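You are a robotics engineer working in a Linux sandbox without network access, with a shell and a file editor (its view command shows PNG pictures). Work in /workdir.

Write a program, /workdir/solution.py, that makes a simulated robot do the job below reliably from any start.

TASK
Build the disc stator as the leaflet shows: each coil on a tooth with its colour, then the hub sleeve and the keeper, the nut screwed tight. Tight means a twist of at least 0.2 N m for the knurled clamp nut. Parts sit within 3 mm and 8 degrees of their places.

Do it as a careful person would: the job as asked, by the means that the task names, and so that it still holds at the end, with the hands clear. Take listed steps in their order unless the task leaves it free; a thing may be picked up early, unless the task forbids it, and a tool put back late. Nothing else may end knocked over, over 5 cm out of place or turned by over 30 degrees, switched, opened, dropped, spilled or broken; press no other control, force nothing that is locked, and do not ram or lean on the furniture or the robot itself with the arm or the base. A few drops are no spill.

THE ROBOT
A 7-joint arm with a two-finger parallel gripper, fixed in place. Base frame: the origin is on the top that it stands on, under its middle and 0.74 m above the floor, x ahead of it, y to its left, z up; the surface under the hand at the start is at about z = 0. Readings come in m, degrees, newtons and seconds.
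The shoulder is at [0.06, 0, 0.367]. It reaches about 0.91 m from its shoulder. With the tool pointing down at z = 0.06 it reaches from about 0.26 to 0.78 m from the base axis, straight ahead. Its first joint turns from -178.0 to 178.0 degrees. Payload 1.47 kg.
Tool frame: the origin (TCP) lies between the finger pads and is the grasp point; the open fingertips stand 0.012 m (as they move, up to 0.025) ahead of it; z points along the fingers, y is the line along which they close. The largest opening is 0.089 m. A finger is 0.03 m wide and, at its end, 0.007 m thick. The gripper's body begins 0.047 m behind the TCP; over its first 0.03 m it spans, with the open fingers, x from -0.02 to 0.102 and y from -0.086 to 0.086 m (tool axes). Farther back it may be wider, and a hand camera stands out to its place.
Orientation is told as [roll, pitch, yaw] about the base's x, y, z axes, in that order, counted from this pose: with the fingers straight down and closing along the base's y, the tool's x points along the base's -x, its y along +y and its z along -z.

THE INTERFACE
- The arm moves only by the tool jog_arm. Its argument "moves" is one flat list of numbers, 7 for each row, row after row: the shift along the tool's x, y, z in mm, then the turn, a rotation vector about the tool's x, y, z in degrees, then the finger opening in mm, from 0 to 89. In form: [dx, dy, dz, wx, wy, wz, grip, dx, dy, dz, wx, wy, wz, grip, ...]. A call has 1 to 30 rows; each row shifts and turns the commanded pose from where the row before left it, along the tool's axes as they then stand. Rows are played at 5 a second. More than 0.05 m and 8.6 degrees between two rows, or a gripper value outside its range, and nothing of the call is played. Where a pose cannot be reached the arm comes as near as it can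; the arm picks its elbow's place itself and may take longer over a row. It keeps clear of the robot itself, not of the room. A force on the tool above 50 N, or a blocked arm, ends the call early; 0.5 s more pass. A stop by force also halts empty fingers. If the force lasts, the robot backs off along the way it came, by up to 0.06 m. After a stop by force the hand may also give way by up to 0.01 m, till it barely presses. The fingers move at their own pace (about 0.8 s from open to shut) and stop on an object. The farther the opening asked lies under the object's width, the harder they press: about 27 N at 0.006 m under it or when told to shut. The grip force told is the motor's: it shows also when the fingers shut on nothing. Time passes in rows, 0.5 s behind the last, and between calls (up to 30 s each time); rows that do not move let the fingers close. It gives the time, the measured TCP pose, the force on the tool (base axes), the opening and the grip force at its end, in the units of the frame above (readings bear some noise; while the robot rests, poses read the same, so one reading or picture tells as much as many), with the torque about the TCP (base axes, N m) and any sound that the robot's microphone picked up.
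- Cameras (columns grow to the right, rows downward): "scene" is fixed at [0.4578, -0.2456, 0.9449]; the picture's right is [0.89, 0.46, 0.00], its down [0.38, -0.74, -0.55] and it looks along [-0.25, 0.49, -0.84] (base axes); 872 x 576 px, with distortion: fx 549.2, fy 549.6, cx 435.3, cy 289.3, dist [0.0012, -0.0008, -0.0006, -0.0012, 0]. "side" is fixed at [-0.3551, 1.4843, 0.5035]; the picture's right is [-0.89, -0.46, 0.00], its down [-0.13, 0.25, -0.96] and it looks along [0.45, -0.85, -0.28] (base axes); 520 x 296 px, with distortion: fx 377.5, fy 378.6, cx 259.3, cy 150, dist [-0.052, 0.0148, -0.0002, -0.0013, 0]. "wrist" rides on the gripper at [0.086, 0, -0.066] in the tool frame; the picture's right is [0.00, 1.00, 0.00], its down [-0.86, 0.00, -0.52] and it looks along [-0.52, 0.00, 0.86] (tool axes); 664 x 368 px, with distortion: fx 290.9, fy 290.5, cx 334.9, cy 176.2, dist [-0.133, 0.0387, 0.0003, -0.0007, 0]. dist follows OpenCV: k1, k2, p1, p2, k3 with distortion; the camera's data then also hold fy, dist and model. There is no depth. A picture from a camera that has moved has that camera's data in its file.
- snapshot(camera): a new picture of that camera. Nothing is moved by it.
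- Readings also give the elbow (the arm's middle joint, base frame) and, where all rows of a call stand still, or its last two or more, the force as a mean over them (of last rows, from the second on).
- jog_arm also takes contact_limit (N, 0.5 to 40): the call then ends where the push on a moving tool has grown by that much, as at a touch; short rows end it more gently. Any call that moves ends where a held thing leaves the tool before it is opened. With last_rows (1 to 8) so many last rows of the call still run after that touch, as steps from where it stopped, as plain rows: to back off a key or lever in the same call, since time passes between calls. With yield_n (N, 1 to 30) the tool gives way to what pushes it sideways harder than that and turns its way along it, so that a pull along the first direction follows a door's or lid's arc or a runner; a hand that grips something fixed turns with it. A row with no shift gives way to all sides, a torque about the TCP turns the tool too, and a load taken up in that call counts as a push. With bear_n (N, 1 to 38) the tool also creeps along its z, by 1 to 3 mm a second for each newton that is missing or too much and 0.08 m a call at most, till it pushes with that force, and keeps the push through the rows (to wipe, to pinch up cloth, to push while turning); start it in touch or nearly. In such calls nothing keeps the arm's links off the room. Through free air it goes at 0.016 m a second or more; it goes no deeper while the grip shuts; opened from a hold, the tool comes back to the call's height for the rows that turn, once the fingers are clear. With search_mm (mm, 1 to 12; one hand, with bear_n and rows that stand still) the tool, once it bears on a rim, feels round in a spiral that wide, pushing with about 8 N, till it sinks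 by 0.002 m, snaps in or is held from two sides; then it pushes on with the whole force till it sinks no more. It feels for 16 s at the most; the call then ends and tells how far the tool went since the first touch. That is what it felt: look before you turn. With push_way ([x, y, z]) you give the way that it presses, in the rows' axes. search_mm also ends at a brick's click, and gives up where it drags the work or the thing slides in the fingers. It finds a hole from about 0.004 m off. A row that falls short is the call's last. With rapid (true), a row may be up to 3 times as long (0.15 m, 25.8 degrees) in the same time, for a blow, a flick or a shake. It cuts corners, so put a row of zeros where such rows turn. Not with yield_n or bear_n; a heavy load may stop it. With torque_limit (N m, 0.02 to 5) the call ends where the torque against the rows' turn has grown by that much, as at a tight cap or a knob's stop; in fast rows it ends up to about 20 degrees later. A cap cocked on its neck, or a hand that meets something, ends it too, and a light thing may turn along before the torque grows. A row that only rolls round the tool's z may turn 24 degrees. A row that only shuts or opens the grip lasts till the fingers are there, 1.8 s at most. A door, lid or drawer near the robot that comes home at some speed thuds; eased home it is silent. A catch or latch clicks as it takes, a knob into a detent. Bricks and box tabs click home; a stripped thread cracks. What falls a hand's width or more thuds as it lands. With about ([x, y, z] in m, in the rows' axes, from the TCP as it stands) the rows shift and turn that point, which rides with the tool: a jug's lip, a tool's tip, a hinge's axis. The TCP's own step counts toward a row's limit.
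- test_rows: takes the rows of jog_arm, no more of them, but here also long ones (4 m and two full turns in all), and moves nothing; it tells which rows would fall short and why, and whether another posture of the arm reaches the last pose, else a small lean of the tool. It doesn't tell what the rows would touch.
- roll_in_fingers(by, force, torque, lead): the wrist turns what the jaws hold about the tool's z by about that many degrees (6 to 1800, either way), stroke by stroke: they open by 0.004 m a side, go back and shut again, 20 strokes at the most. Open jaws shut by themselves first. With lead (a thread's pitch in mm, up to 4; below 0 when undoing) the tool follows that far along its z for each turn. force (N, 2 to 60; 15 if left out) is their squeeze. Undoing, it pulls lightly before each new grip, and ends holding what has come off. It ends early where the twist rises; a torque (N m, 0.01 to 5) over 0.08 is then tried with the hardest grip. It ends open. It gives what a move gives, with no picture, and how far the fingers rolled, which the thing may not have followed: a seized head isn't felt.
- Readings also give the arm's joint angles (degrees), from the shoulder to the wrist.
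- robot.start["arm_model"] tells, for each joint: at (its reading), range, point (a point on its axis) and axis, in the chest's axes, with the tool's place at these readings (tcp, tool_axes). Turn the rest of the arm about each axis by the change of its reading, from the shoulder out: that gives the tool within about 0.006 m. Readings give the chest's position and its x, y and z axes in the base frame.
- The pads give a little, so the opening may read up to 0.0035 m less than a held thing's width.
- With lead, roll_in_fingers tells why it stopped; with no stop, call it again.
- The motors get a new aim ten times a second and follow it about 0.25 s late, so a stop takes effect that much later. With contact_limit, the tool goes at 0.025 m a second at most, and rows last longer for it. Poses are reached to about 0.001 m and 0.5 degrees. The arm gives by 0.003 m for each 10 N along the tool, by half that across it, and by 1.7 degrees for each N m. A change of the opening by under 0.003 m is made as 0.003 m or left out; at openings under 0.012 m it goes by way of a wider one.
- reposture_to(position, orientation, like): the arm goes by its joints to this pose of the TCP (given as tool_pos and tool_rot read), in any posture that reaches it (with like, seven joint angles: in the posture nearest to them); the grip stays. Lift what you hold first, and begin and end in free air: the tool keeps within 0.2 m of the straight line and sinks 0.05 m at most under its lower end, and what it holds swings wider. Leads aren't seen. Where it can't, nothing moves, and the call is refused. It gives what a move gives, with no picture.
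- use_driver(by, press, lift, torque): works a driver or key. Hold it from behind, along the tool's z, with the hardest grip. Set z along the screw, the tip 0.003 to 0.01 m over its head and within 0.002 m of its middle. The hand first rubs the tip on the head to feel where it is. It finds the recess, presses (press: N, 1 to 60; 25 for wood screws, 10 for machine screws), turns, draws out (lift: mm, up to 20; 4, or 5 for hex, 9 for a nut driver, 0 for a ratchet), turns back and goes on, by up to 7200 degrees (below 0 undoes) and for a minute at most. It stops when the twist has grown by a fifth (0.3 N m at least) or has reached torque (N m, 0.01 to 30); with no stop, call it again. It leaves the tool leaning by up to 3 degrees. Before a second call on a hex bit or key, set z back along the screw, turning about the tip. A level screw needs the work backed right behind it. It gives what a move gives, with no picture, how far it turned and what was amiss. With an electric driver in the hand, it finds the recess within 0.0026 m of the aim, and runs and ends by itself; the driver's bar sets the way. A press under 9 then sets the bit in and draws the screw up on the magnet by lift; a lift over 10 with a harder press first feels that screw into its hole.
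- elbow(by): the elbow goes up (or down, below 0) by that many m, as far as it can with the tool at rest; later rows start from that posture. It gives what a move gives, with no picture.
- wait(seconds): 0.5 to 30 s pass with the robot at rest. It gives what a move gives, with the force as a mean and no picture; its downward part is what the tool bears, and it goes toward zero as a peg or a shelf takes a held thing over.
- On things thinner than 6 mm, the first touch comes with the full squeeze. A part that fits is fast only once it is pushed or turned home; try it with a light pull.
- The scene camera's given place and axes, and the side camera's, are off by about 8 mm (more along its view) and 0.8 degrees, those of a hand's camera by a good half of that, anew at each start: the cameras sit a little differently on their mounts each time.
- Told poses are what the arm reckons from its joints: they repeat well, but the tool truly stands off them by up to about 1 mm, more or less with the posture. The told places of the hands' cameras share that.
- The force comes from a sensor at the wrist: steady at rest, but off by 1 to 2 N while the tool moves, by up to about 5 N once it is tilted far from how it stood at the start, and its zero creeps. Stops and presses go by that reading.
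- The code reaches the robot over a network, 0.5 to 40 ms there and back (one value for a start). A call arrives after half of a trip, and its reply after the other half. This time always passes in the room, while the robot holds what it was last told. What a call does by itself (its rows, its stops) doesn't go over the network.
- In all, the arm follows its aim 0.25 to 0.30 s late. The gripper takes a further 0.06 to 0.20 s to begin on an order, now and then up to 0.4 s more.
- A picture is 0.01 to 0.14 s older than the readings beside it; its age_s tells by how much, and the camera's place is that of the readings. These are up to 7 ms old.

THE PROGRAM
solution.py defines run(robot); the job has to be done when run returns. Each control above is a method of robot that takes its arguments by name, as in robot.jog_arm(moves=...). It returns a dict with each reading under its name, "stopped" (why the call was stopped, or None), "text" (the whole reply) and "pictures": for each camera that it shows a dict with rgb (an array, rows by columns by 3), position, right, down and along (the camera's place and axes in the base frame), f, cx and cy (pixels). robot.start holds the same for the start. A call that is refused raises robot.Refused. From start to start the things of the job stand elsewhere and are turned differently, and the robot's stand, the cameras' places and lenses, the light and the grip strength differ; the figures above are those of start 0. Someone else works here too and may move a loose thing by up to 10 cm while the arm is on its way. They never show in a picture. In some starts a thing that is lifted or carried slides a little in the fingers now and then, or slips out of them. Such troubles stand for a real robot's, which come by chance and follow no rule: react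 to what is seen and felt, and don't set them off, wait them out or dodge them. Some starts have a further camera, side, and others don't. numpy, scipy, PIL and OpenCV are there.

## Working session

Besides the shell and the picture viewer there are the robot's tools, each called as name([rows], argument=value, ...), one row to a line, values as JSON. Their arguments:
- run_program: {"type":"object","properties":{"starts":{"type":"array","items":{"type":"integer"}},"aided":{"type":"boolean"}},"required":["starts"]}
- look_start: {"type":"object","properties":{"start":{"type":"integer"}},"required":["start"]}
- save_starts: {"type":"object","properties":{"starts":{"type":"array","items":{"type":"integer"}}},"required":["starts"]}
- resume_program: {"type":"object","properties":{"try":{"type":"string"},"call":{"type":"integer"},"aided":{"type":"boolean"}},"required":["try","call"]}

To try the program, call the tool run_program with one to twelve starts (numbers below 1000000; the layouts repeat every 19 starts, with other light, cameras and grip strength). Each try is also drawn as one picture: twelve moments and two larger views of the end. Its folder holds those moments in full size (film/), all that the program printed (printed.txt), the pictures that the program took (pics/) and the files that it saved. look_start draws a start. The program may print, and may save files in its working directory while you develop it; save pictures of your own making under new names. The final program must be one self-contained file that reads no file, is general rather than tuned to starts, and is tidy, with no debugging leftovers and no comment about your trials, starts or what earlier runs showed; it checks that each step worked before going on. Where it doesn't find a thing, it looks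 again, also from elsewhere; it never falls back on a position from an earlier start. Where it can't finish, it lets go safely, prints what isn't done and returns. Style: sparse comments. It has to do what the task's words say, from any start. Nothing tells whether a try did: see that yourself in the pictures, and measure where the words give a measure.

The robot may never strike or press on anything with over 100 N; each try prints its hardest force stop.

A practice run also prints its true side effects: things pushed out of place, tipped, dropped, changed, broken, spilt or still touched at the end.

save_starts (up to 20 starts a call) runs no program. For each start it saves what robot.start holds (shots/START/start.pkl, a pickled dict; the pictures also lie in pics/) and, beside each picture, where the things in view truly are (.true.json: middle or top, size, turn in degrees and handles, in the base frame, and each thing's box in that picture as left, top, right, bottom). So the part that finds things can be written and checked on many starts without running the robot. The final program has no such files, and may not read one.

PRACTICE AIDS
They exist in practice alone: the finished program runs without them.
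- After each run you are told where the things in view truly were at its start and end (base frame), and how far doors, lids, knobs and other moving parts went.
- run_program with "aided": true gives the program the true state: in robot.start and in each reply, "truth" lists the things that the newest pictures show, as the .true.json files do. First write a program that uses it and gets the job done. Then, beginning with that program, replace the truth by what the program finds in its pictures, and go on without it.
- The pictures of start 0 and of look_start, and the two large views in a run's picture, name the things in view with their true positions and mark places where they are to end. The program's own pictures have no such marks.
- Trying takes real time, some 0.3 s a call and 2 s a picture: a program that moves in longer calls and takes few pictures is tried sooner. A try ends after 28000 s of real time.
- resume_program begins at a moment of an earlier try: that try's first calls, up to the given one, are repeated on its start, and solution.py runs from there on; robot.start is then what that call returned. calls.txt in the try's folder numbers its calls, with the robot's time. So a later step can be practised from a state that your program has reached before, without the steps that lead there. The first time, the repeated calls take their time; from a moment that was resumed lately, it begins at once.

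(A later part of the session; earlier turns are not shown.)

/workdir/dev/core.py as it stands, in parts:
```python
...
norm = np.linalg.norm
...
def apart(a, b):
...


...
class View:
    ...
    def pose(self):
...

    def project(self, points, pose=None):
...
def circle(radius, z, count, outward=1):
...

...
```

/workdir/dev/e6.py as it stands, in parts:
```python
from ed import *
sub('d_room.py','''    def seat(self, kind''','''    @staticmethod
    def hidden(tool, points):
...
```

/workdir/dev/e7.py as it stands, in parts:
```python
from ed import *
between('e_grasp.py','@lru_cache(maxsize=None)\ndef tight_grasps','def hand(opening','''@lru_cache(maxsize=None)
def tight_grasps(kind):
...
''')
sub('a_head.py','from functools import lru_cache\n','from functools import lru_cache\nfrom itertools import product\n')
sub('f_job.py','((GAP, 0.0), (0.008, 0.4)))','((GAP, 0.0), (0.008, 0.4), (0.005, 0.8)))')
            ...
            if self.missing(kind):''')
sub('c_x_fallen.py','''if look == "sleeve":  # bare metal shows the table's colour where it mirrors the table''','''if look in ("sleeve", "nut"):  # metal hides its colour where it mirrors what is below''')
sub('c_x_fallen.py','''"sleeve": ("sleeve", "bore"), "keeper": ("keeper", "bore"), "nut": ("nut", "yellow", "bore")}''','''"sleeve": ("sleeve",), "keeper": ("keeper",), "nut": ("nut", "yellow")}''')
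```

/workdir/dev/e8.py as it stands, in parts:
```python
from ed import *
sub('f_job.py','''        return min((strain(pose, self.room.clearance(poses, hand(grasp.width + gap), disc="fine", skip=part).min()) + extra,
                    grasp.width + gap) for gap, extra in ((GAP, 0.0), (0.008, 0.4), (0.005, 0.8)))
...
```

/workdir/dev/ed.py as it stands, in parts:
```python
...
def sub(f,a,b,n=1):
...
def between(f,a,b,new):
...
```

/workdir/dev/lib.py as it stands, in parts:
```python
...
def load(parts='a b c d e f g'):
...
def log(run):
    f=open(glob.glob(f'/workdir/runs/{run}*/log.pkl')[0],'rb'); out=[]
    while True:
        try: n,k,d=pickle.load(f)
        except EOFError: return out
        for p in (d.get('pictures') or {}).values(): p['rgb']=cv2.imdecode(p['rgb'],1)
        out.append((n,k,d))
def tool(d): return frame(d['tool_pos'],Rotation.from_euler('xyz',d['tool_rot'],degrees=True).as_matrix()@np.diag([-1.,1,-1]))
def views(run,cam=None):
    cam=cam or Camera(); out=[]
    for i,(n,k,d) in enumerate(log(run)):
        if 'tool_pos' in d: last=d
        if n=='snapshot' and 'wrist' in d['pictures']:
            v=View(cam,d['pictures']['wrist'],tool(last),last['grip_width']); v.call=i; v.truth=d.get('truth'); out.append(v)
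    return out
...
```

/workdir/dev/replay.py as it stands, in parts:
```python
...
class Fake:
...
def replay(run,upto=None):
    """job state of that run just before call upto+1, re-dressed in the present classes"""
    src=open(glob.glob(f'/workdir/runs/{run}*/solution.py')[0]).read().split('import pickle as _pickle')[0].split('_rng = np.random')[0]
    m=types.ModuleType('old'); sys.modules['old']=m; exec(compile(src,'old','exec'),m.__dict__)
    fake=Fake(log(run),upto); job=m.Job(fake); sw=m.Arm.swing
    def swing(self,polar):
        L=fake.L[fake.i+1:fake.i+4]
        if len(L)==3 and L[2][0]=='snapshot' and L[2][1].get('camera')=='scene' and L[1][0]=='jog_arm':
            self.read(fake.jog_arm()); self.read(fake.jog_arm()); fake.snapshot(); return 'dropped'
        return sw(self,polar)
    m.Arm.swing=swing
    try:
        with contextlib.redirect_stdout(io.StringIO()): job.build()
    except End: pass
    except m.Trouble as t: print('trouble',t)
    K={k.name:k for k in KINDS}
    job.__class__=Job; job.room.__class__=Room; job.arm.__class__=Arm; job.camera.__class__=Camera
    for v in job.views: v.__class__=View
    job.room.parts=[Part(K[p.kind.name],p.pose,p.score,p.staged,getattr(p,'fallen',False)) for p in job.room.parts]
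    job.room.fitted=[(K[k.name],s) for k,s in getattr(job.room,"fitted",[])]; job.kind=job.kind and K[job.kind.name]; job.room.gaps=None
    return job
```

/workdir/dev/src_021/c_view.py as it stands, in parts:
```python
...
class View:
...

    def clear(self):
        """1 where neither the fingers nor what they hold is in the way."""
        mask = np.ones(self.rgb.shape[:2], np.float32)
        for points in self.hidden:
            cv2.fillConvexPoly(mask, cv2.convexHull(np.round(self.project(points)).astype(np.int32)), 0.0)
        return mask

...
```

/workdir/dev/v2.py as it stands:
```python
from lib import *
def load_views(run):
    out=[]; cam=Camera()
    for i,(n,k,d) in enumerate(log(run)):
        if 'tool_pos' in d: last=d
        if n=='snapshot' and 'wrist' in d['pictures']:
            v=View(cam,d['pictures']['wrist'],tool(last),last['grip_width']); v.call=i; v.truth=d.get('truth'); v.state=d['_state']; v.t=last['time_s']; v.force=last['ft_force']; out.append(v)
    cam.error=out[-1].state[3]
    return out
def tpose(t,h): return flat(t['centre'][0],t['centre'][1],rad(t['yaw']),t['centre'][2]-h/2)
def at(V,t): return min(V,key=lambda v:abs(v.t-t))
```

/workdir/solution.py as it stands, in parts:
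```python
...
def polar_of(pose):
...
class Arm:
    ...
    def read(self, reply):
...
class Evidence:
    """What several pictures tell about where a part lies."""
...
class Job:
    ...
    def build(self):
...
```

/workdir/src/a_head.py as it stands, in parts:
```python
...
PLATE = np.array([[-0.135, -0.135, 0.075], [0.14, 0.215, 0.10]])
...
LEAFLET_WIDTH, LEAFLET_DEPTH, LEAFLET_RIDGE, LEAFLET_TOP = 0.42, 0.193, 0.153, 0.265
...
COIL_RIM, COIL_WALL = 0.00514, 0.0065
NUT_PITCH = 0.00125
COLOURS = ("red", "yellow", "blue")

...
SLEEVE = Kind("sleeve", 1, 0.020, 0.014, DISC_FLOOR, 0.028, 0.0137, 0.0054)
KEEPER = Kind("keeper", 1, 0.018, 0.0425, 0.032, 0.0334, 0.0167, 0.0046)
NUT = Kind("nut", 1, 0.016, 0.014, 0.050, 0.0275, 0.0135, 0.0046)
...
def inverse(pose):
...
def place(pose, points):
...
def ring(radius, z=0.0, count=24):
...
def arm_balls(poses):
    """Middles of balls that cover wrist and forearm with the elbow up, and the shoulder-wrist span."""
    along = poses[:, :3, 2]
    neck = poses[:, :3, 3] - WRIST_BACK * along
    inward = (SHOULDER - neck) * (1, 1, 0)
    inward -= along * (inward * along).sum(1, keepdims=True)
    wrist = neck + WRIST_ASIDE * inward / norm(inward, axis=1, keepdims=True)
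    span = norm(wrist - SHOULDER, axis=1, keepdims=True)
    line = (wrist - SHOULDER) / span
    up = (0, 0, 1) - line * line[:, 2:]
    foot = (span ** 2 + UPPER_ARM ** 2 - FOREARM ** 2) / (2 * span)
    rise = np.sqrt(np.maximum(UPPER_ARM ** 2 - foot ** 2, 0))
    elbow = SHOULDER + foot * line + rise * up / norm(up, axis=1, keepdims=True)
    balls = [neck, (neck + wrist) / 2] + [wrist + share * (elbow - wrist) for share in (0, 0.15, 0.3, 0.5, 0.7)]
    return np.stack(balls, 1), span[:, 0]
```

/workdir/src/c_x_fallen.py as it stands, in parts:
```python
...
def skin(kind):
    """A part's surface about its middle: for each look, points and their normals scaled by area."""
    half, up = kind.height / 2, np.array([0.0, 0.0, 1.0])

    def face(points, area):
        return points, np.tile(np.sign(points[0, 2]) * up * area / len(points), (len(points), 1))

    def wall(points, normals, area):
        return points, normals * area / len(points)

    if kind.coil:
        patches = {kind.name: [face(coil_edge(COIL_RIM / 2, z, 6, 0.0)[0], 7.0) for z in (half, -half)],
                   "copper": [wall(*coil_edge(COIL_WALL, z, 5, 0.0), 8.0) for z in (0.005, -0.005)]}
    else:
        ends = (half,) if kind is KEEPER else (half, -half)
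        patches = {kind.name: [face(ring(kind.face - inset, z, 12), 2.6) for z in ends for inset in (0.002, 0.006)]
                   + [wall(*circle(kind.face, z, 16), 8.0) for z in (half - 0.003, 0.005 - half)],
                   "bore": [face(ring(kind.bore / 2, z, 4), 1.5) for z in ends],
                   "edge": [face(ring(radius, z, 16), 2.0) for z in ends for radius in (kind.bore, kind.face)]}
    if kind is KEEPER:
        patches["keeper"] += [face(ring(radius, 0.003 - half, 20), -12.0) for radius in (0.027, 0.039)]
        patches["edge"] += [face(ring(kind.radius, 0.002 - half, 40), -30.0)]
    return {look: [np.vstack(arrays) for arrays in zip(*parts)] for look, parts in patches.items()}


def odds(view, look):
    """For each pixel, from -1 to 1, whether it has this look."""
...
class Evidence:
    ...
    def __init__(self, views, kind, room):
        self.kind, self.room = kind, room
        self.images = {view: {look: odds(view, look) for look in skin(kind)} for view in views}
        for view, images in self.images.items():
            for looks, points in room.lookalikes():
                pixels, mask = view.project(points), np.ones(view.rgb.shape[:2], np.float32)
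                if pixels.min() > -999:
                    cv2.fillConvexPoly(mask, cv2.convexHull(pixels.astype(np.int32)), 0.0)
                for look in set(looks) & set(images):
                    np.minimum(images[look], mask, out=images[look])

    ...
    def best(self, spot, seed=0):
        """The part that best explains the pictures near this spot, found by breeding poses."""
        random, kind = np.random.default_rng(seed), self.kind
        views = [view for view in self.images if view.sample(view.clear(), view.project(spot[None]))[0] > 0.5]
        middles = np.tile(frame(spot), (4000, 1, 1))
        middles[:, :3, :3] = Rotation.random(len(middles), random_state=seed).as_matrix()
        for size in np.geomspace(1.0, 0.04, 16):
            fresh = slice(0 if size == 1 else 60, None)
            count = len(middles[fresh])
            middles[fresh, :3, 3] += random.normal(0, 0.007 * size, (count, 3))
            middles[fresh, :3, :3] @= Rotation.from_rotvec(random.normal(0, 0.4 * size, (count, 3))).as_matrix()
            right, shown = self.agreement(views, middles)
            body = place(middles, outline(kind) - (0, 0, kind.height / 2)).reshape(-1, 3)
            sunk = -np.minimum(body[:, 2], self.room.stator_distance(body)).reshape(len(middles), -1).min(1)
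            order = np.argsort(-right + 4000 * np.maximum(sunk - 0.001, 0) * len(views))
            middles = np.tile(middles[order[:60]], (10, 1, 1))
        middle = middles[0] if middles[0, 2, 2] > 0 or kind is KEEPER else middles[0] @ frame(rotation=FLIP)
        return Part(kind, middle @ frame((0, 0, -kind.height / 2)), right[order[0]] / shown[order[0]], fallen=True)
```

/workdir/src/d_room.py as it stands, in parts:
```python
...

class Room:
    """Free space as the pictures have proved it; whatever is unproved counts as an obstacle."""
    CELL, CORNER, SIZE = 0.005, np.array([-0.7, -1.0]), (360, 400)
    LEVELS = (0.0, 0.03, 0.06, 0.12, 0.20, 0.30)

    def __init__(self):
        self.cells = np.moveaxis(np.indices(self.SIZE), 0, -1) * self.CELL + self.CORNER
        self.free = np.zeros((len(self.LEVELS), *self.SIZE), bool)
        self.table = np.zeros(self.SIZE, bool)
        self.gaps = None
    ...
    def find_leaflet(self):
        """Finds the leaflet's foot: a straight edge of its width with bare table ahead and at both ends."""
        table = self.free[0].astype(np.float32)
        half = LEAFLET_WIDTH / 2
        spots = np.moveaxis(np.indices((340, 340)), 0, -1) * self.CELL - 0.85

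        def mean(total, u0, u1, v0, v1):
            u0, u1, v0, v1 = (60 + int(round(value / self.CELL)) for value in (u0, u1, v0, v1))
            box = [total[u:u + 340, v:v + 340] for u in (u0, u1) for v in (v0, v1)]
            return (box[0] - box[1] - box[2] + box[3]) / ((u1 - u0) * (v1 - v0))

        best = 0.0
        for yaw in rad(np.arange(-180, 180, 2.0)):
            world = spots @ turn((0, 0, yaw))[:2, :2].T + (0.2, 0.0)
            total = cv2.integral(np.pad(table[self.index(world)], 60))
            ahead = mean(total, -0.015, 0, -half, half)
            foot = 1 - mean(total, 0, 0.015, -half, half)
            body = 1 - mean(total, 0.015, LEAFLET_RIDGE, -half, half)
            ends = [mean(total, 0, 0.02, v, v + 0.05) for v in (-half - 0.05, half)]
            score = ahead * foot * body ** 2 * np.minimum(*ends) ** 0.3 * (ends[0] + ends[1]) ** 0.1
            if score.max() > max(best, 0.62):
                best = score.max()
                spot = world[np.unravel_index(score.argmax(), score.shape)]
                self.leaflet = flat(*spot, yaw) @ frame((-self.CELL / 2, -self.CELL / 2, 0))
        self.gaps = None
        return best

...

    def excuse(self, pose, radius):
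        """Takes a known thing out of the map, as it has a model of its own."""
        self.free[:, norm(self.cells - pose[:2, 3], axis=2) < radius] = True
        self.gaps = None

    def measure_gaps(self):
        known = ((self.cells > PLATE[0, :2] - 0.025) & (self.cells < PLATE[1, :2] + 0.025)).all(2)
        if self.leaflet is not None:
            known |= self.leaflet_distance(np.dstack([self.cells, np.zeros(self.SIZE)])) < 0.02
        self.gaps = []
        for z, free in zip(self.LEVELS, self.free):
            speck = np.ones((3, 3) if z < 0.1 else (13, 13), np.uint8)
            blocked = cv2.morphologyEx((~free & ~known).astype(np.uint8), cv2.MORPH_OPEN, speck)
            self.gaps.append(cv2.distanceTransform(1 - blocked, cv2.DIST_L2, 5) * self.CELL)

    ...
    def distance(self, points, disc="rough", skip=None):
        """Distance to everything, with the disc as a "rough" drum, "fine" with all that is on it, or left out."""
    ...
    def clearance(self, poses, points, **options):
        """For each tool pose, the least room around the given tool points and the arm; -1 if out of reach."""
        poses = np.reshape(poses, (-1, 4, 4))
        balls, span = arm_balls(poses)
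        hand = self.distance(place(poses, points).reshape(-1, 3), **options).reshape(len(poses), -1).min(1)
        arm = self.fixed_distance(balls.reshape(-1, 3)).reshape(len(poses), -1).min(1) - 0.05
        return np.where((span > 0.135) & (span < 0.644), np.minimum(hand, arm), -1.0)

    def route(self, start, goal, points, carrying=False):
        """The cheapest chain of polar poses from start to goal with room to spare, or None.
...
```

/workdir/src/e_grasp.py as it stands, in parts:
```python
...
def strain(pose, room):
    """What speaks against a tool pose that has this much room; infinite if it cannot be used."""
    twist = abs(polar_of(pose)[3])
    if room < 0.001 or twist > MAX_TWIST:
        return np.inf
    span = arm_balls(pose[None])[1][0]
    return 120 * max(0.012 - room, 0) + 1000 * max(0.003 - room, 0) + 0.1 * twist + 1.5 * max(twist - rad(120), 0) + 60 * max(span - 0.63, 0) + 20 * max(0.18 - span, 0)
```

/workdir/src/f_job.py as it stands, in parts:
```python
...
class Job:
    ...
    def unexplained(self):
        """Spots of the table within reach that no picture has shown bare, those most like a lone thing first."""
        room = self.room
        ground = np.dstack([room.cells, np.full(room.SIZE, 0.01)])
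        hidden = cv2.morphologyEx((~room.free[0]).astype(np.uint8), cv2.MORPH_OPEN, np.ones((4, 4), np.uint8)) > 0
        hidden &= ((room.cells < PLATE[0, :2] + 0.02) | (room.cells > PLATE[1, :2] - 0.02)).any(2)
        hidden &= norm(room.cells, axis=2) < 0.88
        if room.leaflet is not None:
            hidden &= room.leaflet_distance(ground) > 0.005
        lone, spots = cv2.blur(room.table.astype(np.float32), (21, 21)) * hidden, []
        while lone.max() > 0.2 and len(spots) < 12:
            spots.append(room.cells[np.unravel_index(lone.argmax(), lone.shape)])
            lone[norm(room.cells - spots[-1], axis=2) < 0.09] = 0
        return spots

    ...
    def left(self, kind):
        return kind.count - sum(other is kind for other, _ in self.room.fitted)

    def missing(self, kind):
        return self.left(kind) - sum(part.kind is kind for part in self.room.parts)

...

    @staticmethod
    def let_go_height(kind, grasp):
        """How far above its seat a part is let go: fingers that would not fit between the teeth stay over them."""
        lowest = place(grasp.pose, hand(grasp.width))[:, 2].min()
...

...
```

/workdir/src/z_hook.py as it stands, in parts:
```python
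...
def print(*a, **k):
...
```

View /workdir/v/a.png

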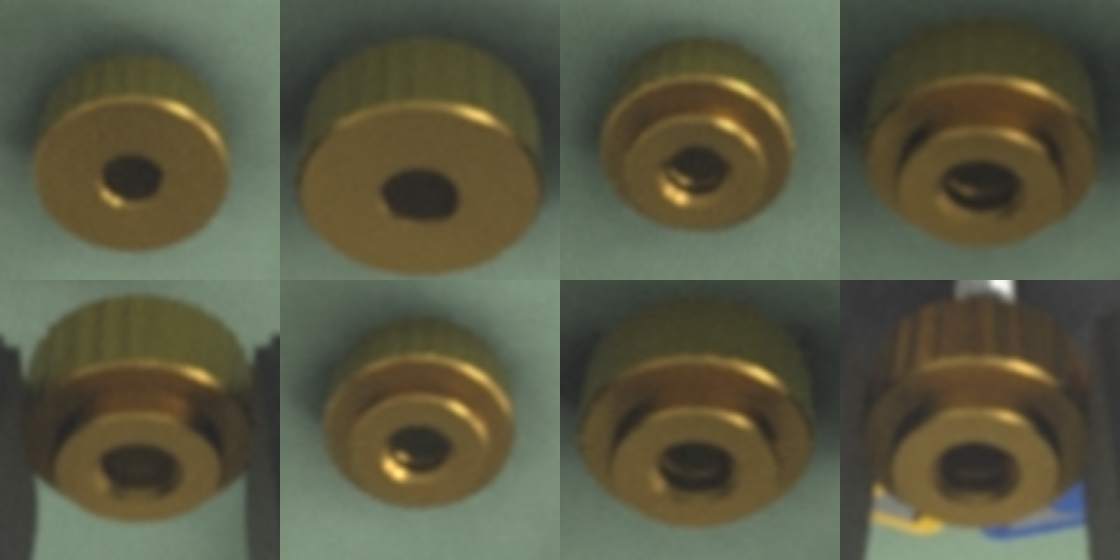

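```bash
cd /workdir/dev; cat > x16.py <<'E'
from lib import *
def raw(f):
    f=open(f,'rb')
    while True:
        try: yield pickle.load(f)
        except EOFError: return
picks=0
for r in sorted(glob.glob('/workdir/runs/0*/log.pkl')):
    name=r.split('/')[3]
    if name[:3] not in ('017','019','021','023','025'): continue
    L=[(n,k,{x:y for x,y in d.items() if x!='pictures'}) for n,k,d in raw(r)]
    t0=None; n_p=0
    for i,(n,k,d) in enumerate(L):
        st=d.get('_state',[None])[0]
        if st and t0 is None and 'time_s' in d: t0=L[i-1][2].get('time_s',d['time_s']); n_p+=1; w0=L[i-1][2].get('grip_width',0); done=False; i0=i
        if not st: t0=None
        if st and n=='jog_arm' and 'grip_width' in d and not done and (d['grip_width']<w0-0.004 or 'leav' in (d['stopped'] or '') or 'left' in (d['stopped'] or '')):
            done=True
            forced=k['moves'][-1]>1000*w0+5 or any(x[1].get('camera')=='scene' for x in L[i:i+3])
            if forced: continue
            tr=next((x[2]['truth'] for x in L[i+1:] if x[0]=='snapshot' and any(st in t['name'] and norm(np.subtract(t['centre'][:2],d['tool_pos'][:2]))<0.25 for t in x[2].get('truth') or [])),[])
            c=sorted([(round(norm(np.subtract(t['centre'][:2],d['tool_pos'][:2])),3),t['centre'][2],t['tilt']) for t in tr if st in t['name']])[:1]
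            print(name,st,'dt %.1f'%(d['time_s']-t0),'call +%d'%(i-i0),'z %.3f'%d['tool_pos'][2],'disc %.2f'%apart(tool(d),d['_state'][2]),c)
    picks+=n_p
print(picks)
E
python3 x16.py
```

```text
017_start101 yellow dt 2.4 call +2 z 0.110 disc 0.12 [(np.float64(0.003), 0.01, 0)]
017_start103 keeper dt 3.2 call +2 z 0.065 disc 0.21 [(np.float64(0.076), 0.009, 0)]
019_start107 sleeve dt 2.7 call +2 z 0.096 disc 0.19 [(np.float64(0.104), 0.01, 180)]
019_start107 nut dt 2.8 call +2 z 0.106 disc 0.14 [(np.float64(0.018), 0.008, 0)]
021_start114 blue dt 2.9 call +2 z 0.061 disc 0.17 [(np.float64(0.05), 0.01, 0)]
021_start115 red dt 1.8 call +2 z 0.061 disc 0.22 [(np.float64(0.003), 0.01, 0)]
021_start115 red dt 3.3 call +2 z 0.062 disc 0.15 [(np.float64(0.055), 0.01, 0)]
021_start115 blue dt 4.0 call +3 z 0.079 disc 0.08 [(np.float64(0.034), 0.01, 0)]
021_start118 yellow dt 3.6 call +3 z 0.070 disc 0.31 [(np.float64(0.106), 0.01, 0)]
021_start118 blue dt 1.1 call +0 z 0.062 disc 0.16 [(np.float64(0.002), 0.01, 0)]
021_start118 blue dt 4.6 call +3 z 0.080 disc 0.06 [(np.float64(0.089), 0.01, 0)]
023_start1007 sleeve dt 0.9 call +0 z 0.082 disc 0.01 [(np.float64(0.014), 0.022, 0)]
023_start1007 sleeve dt 0.9 call +0 z 0.079 disc 0.01 [(np.float64(0.019), 0.022, 0)]
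023_start143 red dt 4.4 call +2 z 0.064 disc 0.20 [(np.float64(0.07), 0.01, 0)]
023_start143 blue dt 2.4 call +2 z 0.079 disc 0.11 [(np.float64(0.036), 0.01, 0)]
023_start154 red dt 1.1 call +0 z 0.062 disc 0.20 [(np.float64(0.009), 0.01, 0)]
023_start154 blue dt 4.5 call +3 z 0.083 disc 0.15 [(np.float64(0.063), 0.01, 0)]
023_start165 blue dt 2.6 call +2 z 0.070 disc 0.15 [(np.float64(0.024), 0.01, 0)]
023_start165 blue dt 6.4 call +3 z 0.081 disc 0.06 []
025_start1012 red dt 2.0 call +2 z 0.062 disc 0.32 [(np.float64(0.005), 0.01, 0)]
025_start1012 red dt 1.2 call +0 z 0.063 disc 0.15 [(np.float64(0.004), 0.01, 0)]
025_start1012 red dt 1.2 call +0 z 0.062 disc 0.15 [(np.float64(0.003), 0.01, 0)]
025_start1012 blue dt 2.7 call +3 z 0.061 disc 0.44 [(np.float64(0.029), 0.01, 0)]
025_start1012 sleeve dt 3.2 call +3 z 0.107 disc 0.15 [(np.float64(0.03), 0.01, 180)]
025_start165 yellow dt 3.6 call +3 z 0.062 disc 0.33 [(np.float64(0.011), 0.01, 0)]
529
```

```bash
cd /workdir/dev; cat > x15.py <<'E'
from v2 import *
def crop(v,p,s=45):
    u=v.project(np.array([p]))[0]; return cv2.resize(cv2.getRectSubPix(v.rgb,(2*s,2*s),tuple(map(float,u))),(220,220),interpolation=cv2.INTER_CUBIC)
out=[]
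V=load_views('025_start1012')
for name,test in (('sleeve',lambda t:t<5),('sleeve',lambda t:t>175),('nut',lambda t:80<t<100)):
    row=[]
    for v in V:
        for t in v.truth or []:
            if name in t['name'] and test(t['tilt']) and norm(v.pose[:3,3]-t['centre'])<0.15 and v.t<880: row.append(crop(v,t['centre'])); print(v.t,t['tilt'],end='; ')
    row=(row[::max(1,len(row)//5)]+[np.zeros((220,220,3),np.float32)]*5)[:5]; out.append(np.hstack(row))
cv2.imwrite('/workdir/v/a.png',np.clip(np.vstack(out)*1.2,0,255).astype(np.uint8)[...,::-1])
print([t for t in V[-1].truth if 'sleeve' in t['name'] or 'nut' in t['name']])
for v in V[::-1]:
    s=[t for t in v.truth or [] if 'sleeve' in t['name']]
    if s: print(v.t,s); break
E
python3 x15.py
```

```text
92.7 0; 95.1 0; 180.5 0; 182.9 0; 344.7 0; 347.0 0; 370.8 180; 379.3 180; 383.9 180; 425.5 180; 450.3 179; 456.6 180; 458.9 180; 468.1 180; 470.5 180; 494.2 180; 498.0 180; 501.7 180; 514.7 178; 522.2 180; 524.6 180; 529.3 180; 579.1 180; 583.8 180; 587.5 180; 706.6 180; 723.5 90; 758.7 90; 763.3 90; 806.4 90; 811.1 90; 815.9 90; 867.6 90; [{'name': 'hub sleeve', 'centre': [0.311, 0.005, 0.022], 'size': [0.028, 0.028, 0.02], 'yaw': -96.0, 'tilt': 180, 'foot_top_z': [0.012, 0.032]}, {'name': 'knurled clamp nut', 'centre': [0.415, -0.095, 0.014], 'size': [0.028, 0.028, 0.016], 'yaw': 63.0, 'tilt': 90, 'foot_top_z': [-0.005, 0.033]}]
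1224.3 [{'name': 'hub sleeve', 'centre': [0.311, 0.005, 0.022], 'size': [0.028, 0.028, 0.02], 'yaw': -96.0, 'tilt': 180, 'foot_top_z': [0.012, 0.032]}]
```

View /workdir/v/a.png

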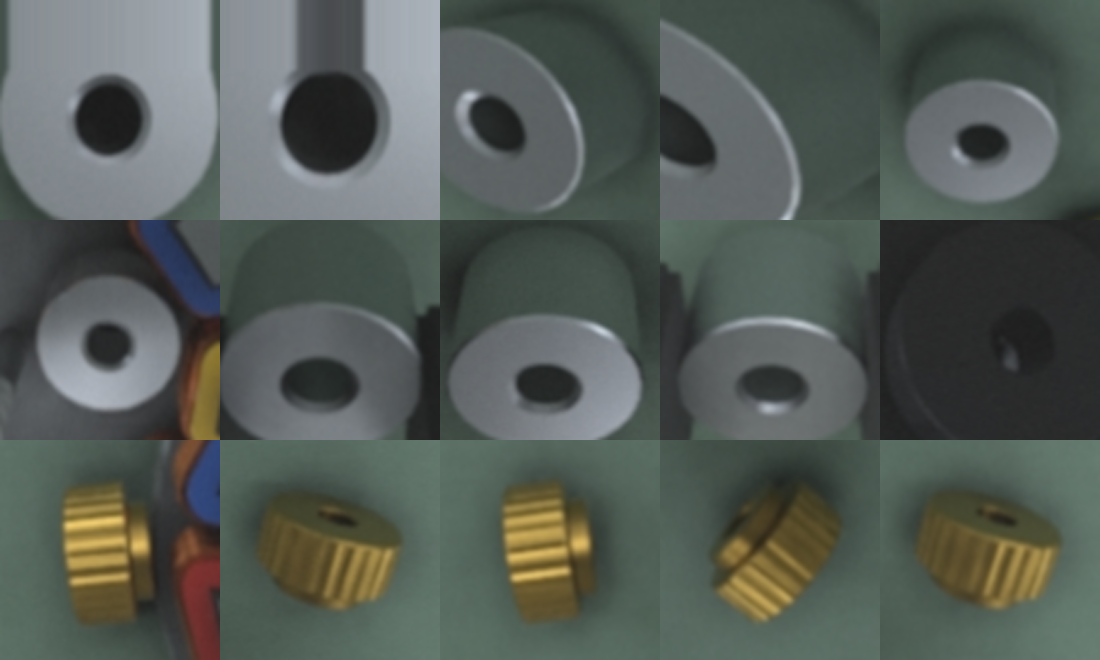

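```bash
cd /workdir/dev; nproc; cat > mkcases.py <<'E'
# replays a run and saves every Evidence that it built
from replay import *
import copy,os
run=sys.argv[1]
src=open(glob.glob(f'/workdir/runs/{run}*/solution.py')[0]).read().split('import pickle as _pickle')[0].split('_rng = np.random')[0]
m=types.ModuleType('old'); sys.modules['old']=m; exec(compile(src,'old','exec'),m.__dict__)
fake=Fake(log(run),None); job=m.Job(fake); sw=m.Arm.swing
def swing(self,polar):
    L=fake.L[fake.i+1:fake.i+4]
    if len(L)==3 and L[2][0]=='snapshot' and L[2][1].get('camera')=='scene' and L[1][0]=='jog_arm':
        self.read(fake.jog_arm()); self.read(fake.jog_arm()); fake.snapshot(); return 'dropped'
    return sw(self,polar)
m.Arm.swing=swing
init=m.Evidence.__init__; os.makedirs('/tmp/cases',exist_ok=True); n=[0]
def init2(self,views,kind,room):
    init(self,views,kind,room)
    tr=next((t for x in fake.L[fake.i::-1] for t in x[2].get('truth') or [] if kind.name in t['name']),None)
    allt=[t for t in next(x[2]['truth'] for x in fake.L[fake.i::-1] if any(kind.name in t['name'] for t in x[2].get('truth') or [])) if kind.name in t['name']]
    r=dict(room.__dict__); r['parts']=[(p.kind.name,p.pose,p.fallen) for p in room.parts]; r['fitted']=[(k.name,s) for k,s in room.fitted]; r['gaps']=None; r.pop('cells')
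    vs=[{k:(v.astype(np.uint8) if k=='rgb' else v) for k,v in w.__dict__.items() if k!='camera'} for w in views]
    pickle.dump((run,fake.i,kind.name,vs,job.camera.__dict__,r,allt,job.arm.pose),open(f'/tmp/cases/{run}_{fake.i:04d}.pkl','wb')); n[0]+=1
m.Evidence.__init__=init2
try:
    with contextlib.redirect_stdout(io.StringIO()): job.build()
except End: pass
except Exception as t: print('trouble',repr(t)[:80])
print(run,n[0])
E
for r in 025_start1007 025_start1008 025_start1010 025_start1012 025_start1013; do (OMP_NUM_THREADS=1 python3 mkcases.py $r > /tmp/mk_$r.txt 2>&1 &) ; sleep 3; done; python3 - <<'E'
from lib import *
L=log('025_start1007')
for i,(n,k,d) in enumerate(L):
    if 'time_s' in d and 395<d['time_s']<900 and n!='elbow' and 'tool_pos' in d and n!='test_rows':
        p=polar_of(tool(d)); print(i,n[:4],'t %.0f b %.0f r %.2f z %.2f tw %.0f ln %.0f %.0f'%(d['time_s'],np.degrees(p[0]),p[1],p[2],*np.degrees(p[3:])),np.round(d['joint angles']).astype(int).tolist())
E
```

```text
2
297 jog_ t 469 b -7 r 0.48 z 0.37 tw -0 ln 0 -0 [34, 0, -41, 110, 0, 70, 0]
298 repo t 471 b -7 r 0.48 z 0.37 tw -0 ln 0 -0 [34, 0, -41, 110, 0, 70, 0]
300 jog_ t 473 b -39 r 0.22 z 0.36 tw -45 ln -0 -0 [9, -65, -30, 150, -27, 92, -12]
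301 jog_ t 474 b -57 r 0.22 z 0.36 tw -64 ln -0 -0 [4, -72, -35, 149, -34, 98, -21]
305 jog_ t 483 b 81 r 0.46 z 0.37 tw -4 ln 0 -0 [23, -6, 56, 114, 5, 70, -8]
306 jog_ t 484 b 90 r 0.48 z 0.37 tw 0 ln -0 0 [28, 0, 62, 110, 0, 70, 0]
307 repo t 486 b 90 r 0.48 z 0.37 tw 0 ln -0 0 [28, 0, 62, 110, 0, 70, 0]
309 jog_ t 491 b 154 r 0.62 z 0.13 tw -65 ln 20 -0 [109, 52, 51, 105, -70, 35, -21]
313 jog_ t 526 b 154 r 0.42 z 0.38 tw -0 ln 0 0 [70, 57, 116, 116, -49, 95, 41]
314 jog_ t 532 b -7 r 0.28 z 0.38 tw -39 ln 0 0 [-74, 100, 144, 132, -56, 135, 36]
315 jog_ t 537 b -108 r 0.20 z 0.38 tw -62 ln 0 0 [-163, 110, 157, 140, -40, 145, 36]
316 jog_ t 539 b -108 r 0.42 z 0.22 tw -63 ln -1 -0 [-175, 116, 119, 129, -94, 129, -9]
320 jog_ t 542 b -108 r 0.48 z 0.37 tw 0 ln -0 0 [-161, 92, 131, 102, -83, 130, 52]
321 repo t 545 b -108 r 0.48 z 0.37 tw 0 ln -0 0 [-111, 0, 3, 110, 0, 70, 0]
335 jog_ t 578 b -134 r 0.38 z 0.14 tw -0 ln 0 -0 [-120, 5, -13, 147, 2, 28, -1]
350 jog_ t 680 b -132 r 0.24 z 0.14 tw 0 ln 0 0 [-122, -23, -13, 176, -10, 27, 6]
```

```bash
cd /workdir; sed -n 1,8p src/c_w_find.py; sed -n 38,184p src/c_w_find.py
```

```text
# ---------------------------------------------------------------- finding and measuring things

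def circle(radius, z, count, outward=1):
    return ring(radius, z, count), ring(outward, 0.0, count)


    result = []
    for yaw in rad(yaws):
        spots = fine @ turn((0, 0, yaw))[:2, :2]
        radial = norm(spots, axis=2)
        if kind is None:
            angle = (np.arctan2(spots[..., 1], spots[..., 0]) + rad(20)) % rad(40) - rad(20)
            spots = radial[..., None] * np.dstack([np.cos(angle), np.sin(angle)])
            dots = norm(spots - (DOT_CIRCLE, 0), axis=2) < DOT_RADIUS
            stencil = 1.5 * dots - 0.5 * (beyond_hole(spots - (TOOTH_CIRCLE, 0)) < 0)
        elif kind.coil:
            stencil = (beyond_hole(spots) > 0) & (beyond_hole(spots) < COIL_RIM) & (radial < kind.radius - 0.001)
        else:
            stencil = (radial < kind.radius) & (radial > kind.bore * (kind is not KEEPER))
        result.append((yaw, cv2.resize(stencil.astype(np.float32), (2 * half + 1,) * 2, interpolation=cv2.INTER_AREA)))
    return result


def match(view, kind, near=None, within=0.0, base=0.0, least=0.5, most=6):
    """Poses at which the picture looks like that part (or the disc) standing at height base."""
    z = base + (TOOTH_TOP if kind is None else 0.003 if kind is KEEPER else kind.height)
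    cell = 0.001 if view.pose[2, 3] < 0.25 and kind not in (None, KEEPER) else 0.002
    shapes = stencils(kind, cell)
    half = len(shapes[0][1]) // 2
    low, high = view.area(z) if near is None else (near[:2, 3] - within, near[:2, 3] + within)
    low, high = low - (half + 1) * cell, high + (half + 1) * cell
    spots = np.moveaxis(np.mgrid[low[0]:high[0]:cell, low[1]:high[1]:cell, z:z + 1][..., 0], 0, -1)
    image = view.strength(kind.name if kind else "dots", cv2.GaussianBlur(view.rgb, (0, 0), 0.8)) * view.clear()
    image = view.sample(image.astype(np.float32), view.project(spots))
    image += np.random.default_rng(0).normal(0, 0.02, image.shape).astype(np.float32)
    scores = np.array([cv2.matchTemplate(image, stencil, cv2.TM_CCOEFF_NORMED) for _, stencil in shapes])
    best, found = scores.max(0), []
    while len(found) < most and best.max() > least:
        i, j = np.unravel_index(best.argmax(), best.shape)
        found.append((best[i, j], flat(*spots[i + half, j + half, :2], shapes[scores[:, i, j].argmax()][0], base)))
        cv2.circle(best, (int(j), int(i)), int(half * 0.9), 0.0, -1)
    return found


def trace(view, faces, pose, reach):
    """Looks along each edge point's normal for where the colour of its face ends."""
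    steps = np.arange(-reach - 3, reach + 3.01, 0.25)
    clear, found = view.clear(), []
    for face in faces:
        points, normals = (np.vstack(arrays) for arrays in zip(*face))
        pixels = view.project(place(pose, points))
        along = view.project(place(pose, points + 1e-4 * np.cross((0, 0, 1), normals))) - pixels
        along /= np.maximum(norm(along, axis=1, keepdims=True), 1e-9)
        inside = view.project(place(pose, points - 0.0025 * normals))
        across = along[:, ::-1] * (1, -1)
        across *= np.sign((across * (pixels - inside)).sum(1, keepdims=True))
        shown = view.sample(clear, inside) > 0.5
        shown &= ((pixels > reach + 3) & (pixels < np.array(clear.shape[::-1]) - reach - 4)).all(1)
        if shown.sum() < 6:
            continue
        lines = pixels[:, None] + steps[:, None] * across[:, None]
        profile = np.mean([view.sample(view.rgb, lines + shift * along[:, None]) for shift in (-1, 0, 1)], axis=0)
        colours = view.sample(view.rgb, inside)
        colour = np.median(colours[shown], axis=0) if reach > 3 else median_filter(colours, (3, 1))[:, None]
        unlike = norm(gaussian_filter1d(profile, 2.0, axis=1) - colour, axis=2)
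        rise = unlike[:, 16:-8] - unlike[:, 8:-16]
        before, after = unlike[:, 2:-22], unlike[:, 22:-2]
        peak = np.zeros(rise.shape, bool)
        peak[:, 1:-1] = (rise[:, 1:-1] >= rise[:, :-2]) & (rise[:, 1:-1] > rise[:, 2:])
        merit = peak * rise * np.exp(-(2 * before / (after + 1)) ** 2)
        pick = merit.argmax(1)
        weight = np.clip(merit.max(1) / 15 - 0.15, 0, 1)
        found.append([array[shown] for array in (points, pixels + steps[12:-12][pick, None] * across, across, weight)])
    return [np.concatenate(arrays) for arrays in zip(*found)]


@dataclass
class Fit:
    pose: np.ndarray
    quality: float = 0.0
    edges: list = None


def misfit(view, edges, pose, camera_pose=None):
    points, pixels, across, _ = edges
    return ((view.project(place(pose, points), camera_pose) - pixels) * across).sum(1)


def fit(view, faces, guess, spread, slack=0.003):
    """Refines a pose on the picture's edges; spread tells how far each of its six values may stray."""
    six, edges, quality = np.zeros(6), None, 0.0
    widest = max(4.0, slack * view.focal[0] / norm(view.pose[:3, 3] - guess[:3, 3]))
    for reach in [*np.round(np.geomspace(widest, 2, 3 + int(widest / 5))), 2]:
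        edges = trace(view, faces, guess @ nudge(six), reach)
        if not edges:
            return Fit(guess)
        for _ in range(4):
            error = misfit(view, edges, guess @ nudge(six))
            slopes = np.array([misfit(view, edges, guess @ nudge(six + step)) - error for step in 1e-5 * np.eye(6)]) / 1e-5
            weight = edges[3] / (1 + (error / (0.3 * reach)) ** 2) ** 2
            six -= np.linalg.solve((slopes * weight) @ slopes.T + np.diag(spread ** -2.0),
                                   (slopes * weight) @ error + six * spread ** -2.0)
        agree = (abs(misfit(view, edges, guess @ nudge(six))) < 1.0) & (edges[3] > 0.1)
        quality = agree.sum() / max(len(agree), 0.7 * sum(len(points) for face in faces for points, _ in face))
    return Fit(guess @ nudge(six), quality, edges)


STANDING = np.array([0.02, 0.02, 1e-5, 1e-4, 1e-4, 0.5])
LOOSE = np.array([0.02, 0.02, 0.005, 0.02, 0.02, 0.5])


def bare_around(view, bare, kind, pose):
    """The share of a line round the part's silhouette that shows bare table."""
    pixels = view.project(place(pose, outline(kind)))
    hull = cv2.convexHull(pixels.astype(np.float32))[:, 0]
    line = np.vstack([np.linspace(a, b, int(norm(b - a)) + 2) for a, b in zip(hull, np.roll(hull, 1, 0))])
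    away = line - pixels.mean(0)
    line += away * (0.15 + 5 / norm(away, axis=1, keepdims=True))
    return view.sample(bare, line).sum() / max(view.sample(view.clear(), line).sum(), 0.6 * len(line))


def find_parts(view, kind, near=None, within=0.0):
    """Parts of one kind that stand on the table in this picture, best first."""
    bare, parts = view.bare(), []
    for likeness, pose in match(view, kind, near, within):
        around = bare_around(view, bare, kind, pose)
        if around > 0.3:
            result = fit(view, contours(view, kind, pose), pose, STANDING)
            parts.append(Part(kind, result.pose, likeness * result.quality * min(1.0, 0.4 + around)))
    return sorted(parts, key=lambda part: -part.score)


def dot_colours(view, disc):
    """For each tooth, how strongly its dot shows each colour; zeros where it is hidden."""
    pixels = view.project(place(disc, (DOTS[:, None] + ring(0.003, 0.0, 8)).reshape(-1, 3)))
    rgb, clear = view.sample(view.rgb, pixels), view.sample(view.clear(), pixels)
    return np.array([np.percentile((view.strength(name, rgb) * clear).reshape(9, 8), 20, axis=1) for name in COLOURS]).T


def fit_disc(view, guess, spread):
    teeth = np.flatnonzero(dot_colours(view, guess).max(1) > 0.1)
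    return fit(view, dot_contours(teeth), guess, spread) if len(teeth) >= 3 else Fit(guess)


def find_disc(view, near=None, within=0.0):
    """The best fit of the disc in this picture, its yaw known up to a tooth."""
    fits = [Fit(np.eye(4))]
    for _, pose in match(view, None, near, within, least=0.15, most=3):
        result = fit_disc(view, pose, LOOSE)
        if result.edges:
            result.quality *= len(result.edges[0]) / 144
            fits.append(result)
    return max(fits, key=lambda result: result.quality)
```

```bash
cd /workdir/dev; cat ed.py; cat /tmp/mk_*; ls /tmp/cases | wc -l; cp -r ../src src_025; cat > e9.py <<'E'
from ed import *
sub('a_head.py','NUT_PITCH = 0.00125\n','NUT_PITCH, COLLAR_RADIUS, COLLAR_HEIGHT = 0.00125, 0.009, 0.004\n')
sub('a_head.py','''    """Middles of balls that cover wrist and forearm with the elbow up, and the shoulder-wrist span."""''','''    """Middles of balls that cover wrist and forearm, the elbow, taken to be up, and the shoulder-wrist span."""''')
sub('a_head.py','return np.stack(balls, 1), span[:, 0]','return np.stack(balls, 1), elbow, span[:, 0]')
sub('e_grasp.py','arm_balls(pose[None])[1][0]','arm_balls(pose[None])[2][0]')
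sub('d_room.py','balls, span = arm_balls(poses)','balls, elbow, span = arm_balls(poses)')
sub('d_room.py','''.min(1) - 0.05
''','''.min(1) - 0.05
        if self.leaflet is not None:  # a wall may stand right behind it
            arm = np.minimum(arm, LEAFLET_DEPTH - 0.04 - place(inverse(self.leaflet), elbow)[:, 0])
''')
sub('d_room.py','''            score = ahead * foot * body ** 2 * np.minimum(*ends) ** 0.3 * (ends[0] + ends[1]) ** 0.1
''','''            score = ahead * foot * body ** 2 * np.minimum(*ends) ** 0.3 * (ends[0] + ends[1]) ** 0.1
            plate = cv2.integral(np.pad(over_plate(world, -0.02).astype(np.float32), 60))
            score *= mean(plate, 0, LEAFLET_RIDGE, -half, half) < 0.01
''')
sub('d_room.py','''known = ((self.cells > PLATE[0, :2] - 0.025) & (self.cells < PLATE[1, :2] + 0.025)).all(2)''','known = over_plate(self.cells, 0.025)')
sub('f_job.py','''hidden &= ((room.cells < PLATE[0, :2] + 0.02) | (room.cells > PLATE[1, :2] - 0.02)).any(2)
        hidden &= norm(room.cells, axis=2) < 0.88''','''away = norm(room.cells - room.disc[:2, 3], axis=2)
        hidden &= ~over_plate(room.cells, -0.02) & (norm(room.cells, axis=2) < 0.88) & (away < 0.7)''')
sub('f_job.py','''lone, spots = cv2.blur(room.table.astype(np.float32), (21, 21)) * hidden, []
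        while lone.max() > 0.2 and''','''lone, spots = cv2.blur(room.table.astype(np.float32), (21, 21)) * hidden * np.minimum(1, 2.2 - 2.5 * away), []
        while lone.max() > 0.2 and''')
sub('d_room.py','''class Room:
''','''def over_plate(spots, margin):
    return ((spots > PLATE[0, :2] - margin) & (spots < PLATE[1, :2] + margin)).all(-1)


class Room:
''')
sub('d_room.py','''    def excuse(self, pose, radius):
        """Takes a known thing out of the map, as it has a model of its own."""
        self.free[:, norm''','''    def excuse(self, pose, radius, levels=None):
        """Takes a known thing out of the map, as it has a model of its own."""
        self.free[:levels, norm''')
sub('d_room.py','''    @staticmethod
    def hidden(''','''    def open_sight(self, view):
        """1 for each pixel whose line of sight meets nothing known or unproved but the stator."""
        eye, rays = view.pose[:3, 3], view.rays(4)
        drops = np.linspace(0.005, min(eye[2], LEAFLET_TOP), 14)[:, None, None] - eye[2]
        points = eye + rays * (drops / np.minimum(rays[..., 2], -0.05))[..., None]
        free = self.distance(points.reshape(-1, 3), None).reshape(points.shape[:3]).min(0) > 0.002
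        return cv2.resize(free.astype(np.float32), view.rgb.shape[1::-1])

    @staticmethod
    def hidden(''')
sub('c_view.py','''    def clear(self):''','''    def rays(self, step):
        """The lines of sight through a grid of pixels this many apart."""
        pixels = np.mgrid[step / 2:self.rgb.shape[1]:step, step / 2:self.rgb.shape[0]:step].T
        bent = ((pixels - self.centre) / self.focal).reshape(-1, 1, 2)
        plain = cv2.undistortPoints(bent, np.eye(3), np.array(self.dist, float)).reshape(pixels.shape)
        return np.dstack([plain, np.ones(pixels.shape[:2])]) @ self.pose[:3, :3].T

    def clear(self):''')
sub('c_x_fallen.py','''        self.kind, self.room = kind, room
        self.images = {view: {look: odds(view, look) for look in skin(kind)} for view in views}
        for view, images in self.images.items():
''','''        self.kind, self.room, self.images = kind, room, {}
        for view in views:
            sight = room.open_sight(view)
            images = self.images[view] = {look: odds(view, look) * sight for look in skin(kind)}
''')
between('c_x_fallen.py','''    else:
        ends = (half,)''','''    if kind is KEEPER:''','''    else:
        ends = {SLEEVE: [(half, kind.face), (-half, kind.face)], KEEPER: [(half, kind.face)],
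                NUT: [(half, kind.face), (-half, COLLAR_RADIUS)]}[kind]
        patches = {kind.name: [face(ring(radius - inset, z, 12), 190 * radius) for z, radius in ends
                               for inset in (0.002, radius - 0.0075)]
                   + [wall(*circle(kind.face, z, 16), 8.0) for z in (half - 0.003, 0.006 - half)],
                   "bore": [face(ring(kind.bore / 2, z, 4), 1.5) for z, _ in ends],
                   "edge": [face(ring(edge, z, 16), 2.0) for z, radius in ends for edge in (kind.bore, radius)]}
    if kind is NUT:
        patches["nut"] += [wall(*circle(COLLAR_RADIUS, 0.001 - half, 16), 4.0)]
        patches["edge"] += [face(ring(kind.face, COLLAR_HEIGHT - half, 16), 2.0)]
''')
sub('c_x_fallen.py','middles[0, 2, 2] > 0 or kind is KEEPER else','middles[0, 2, 2] > 0 or kind in (KEEPER, NUT) else')
E
PYTHONPATH=. python3 e9.py; grep -n "if kind is KEEPER:" -B3 -A3 ../src/c_x_fallen.py
```

```text
import os; os.chdir('/workdir/src')
def sub(f,a,b,n=1):
    s=open(f).read(); assert s.count(a)>=1,(f,a); open(f,'w').write(s.replace(a,b) if n==0 else s.replace(a,b,n))
def between(f,a,b,new):
    s=open(f).read(); i=s.index(a); j=s.index(b,i) if b else len(s); open(f,'w').write(s[:i]+new+s[j:])
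4
32-    if kind is NUT:
33-        patches["nut"] += [wall(*circle(COLLAR_RADIUS, 0.001 - half, 16), 4.0)]
34-        patches["edge"] += [face(ring(kind.face, COLLAR_HEIGHT - half, 16), 2.0)]
35:    if kind is KEEPER:
36-        patches["keeper"] += [face(ring(radius, 0.003 - half, 20), -12.0) for radius in (0.027, 0.039)]
37-        patches["edge"] += [face(ring(kind.radius, 0.002 - half, 40), -30.0)]
38-    return {look: [np.vstack(arrays) for arrays in zip(*parts)] for look, parts in patches.items()}
```

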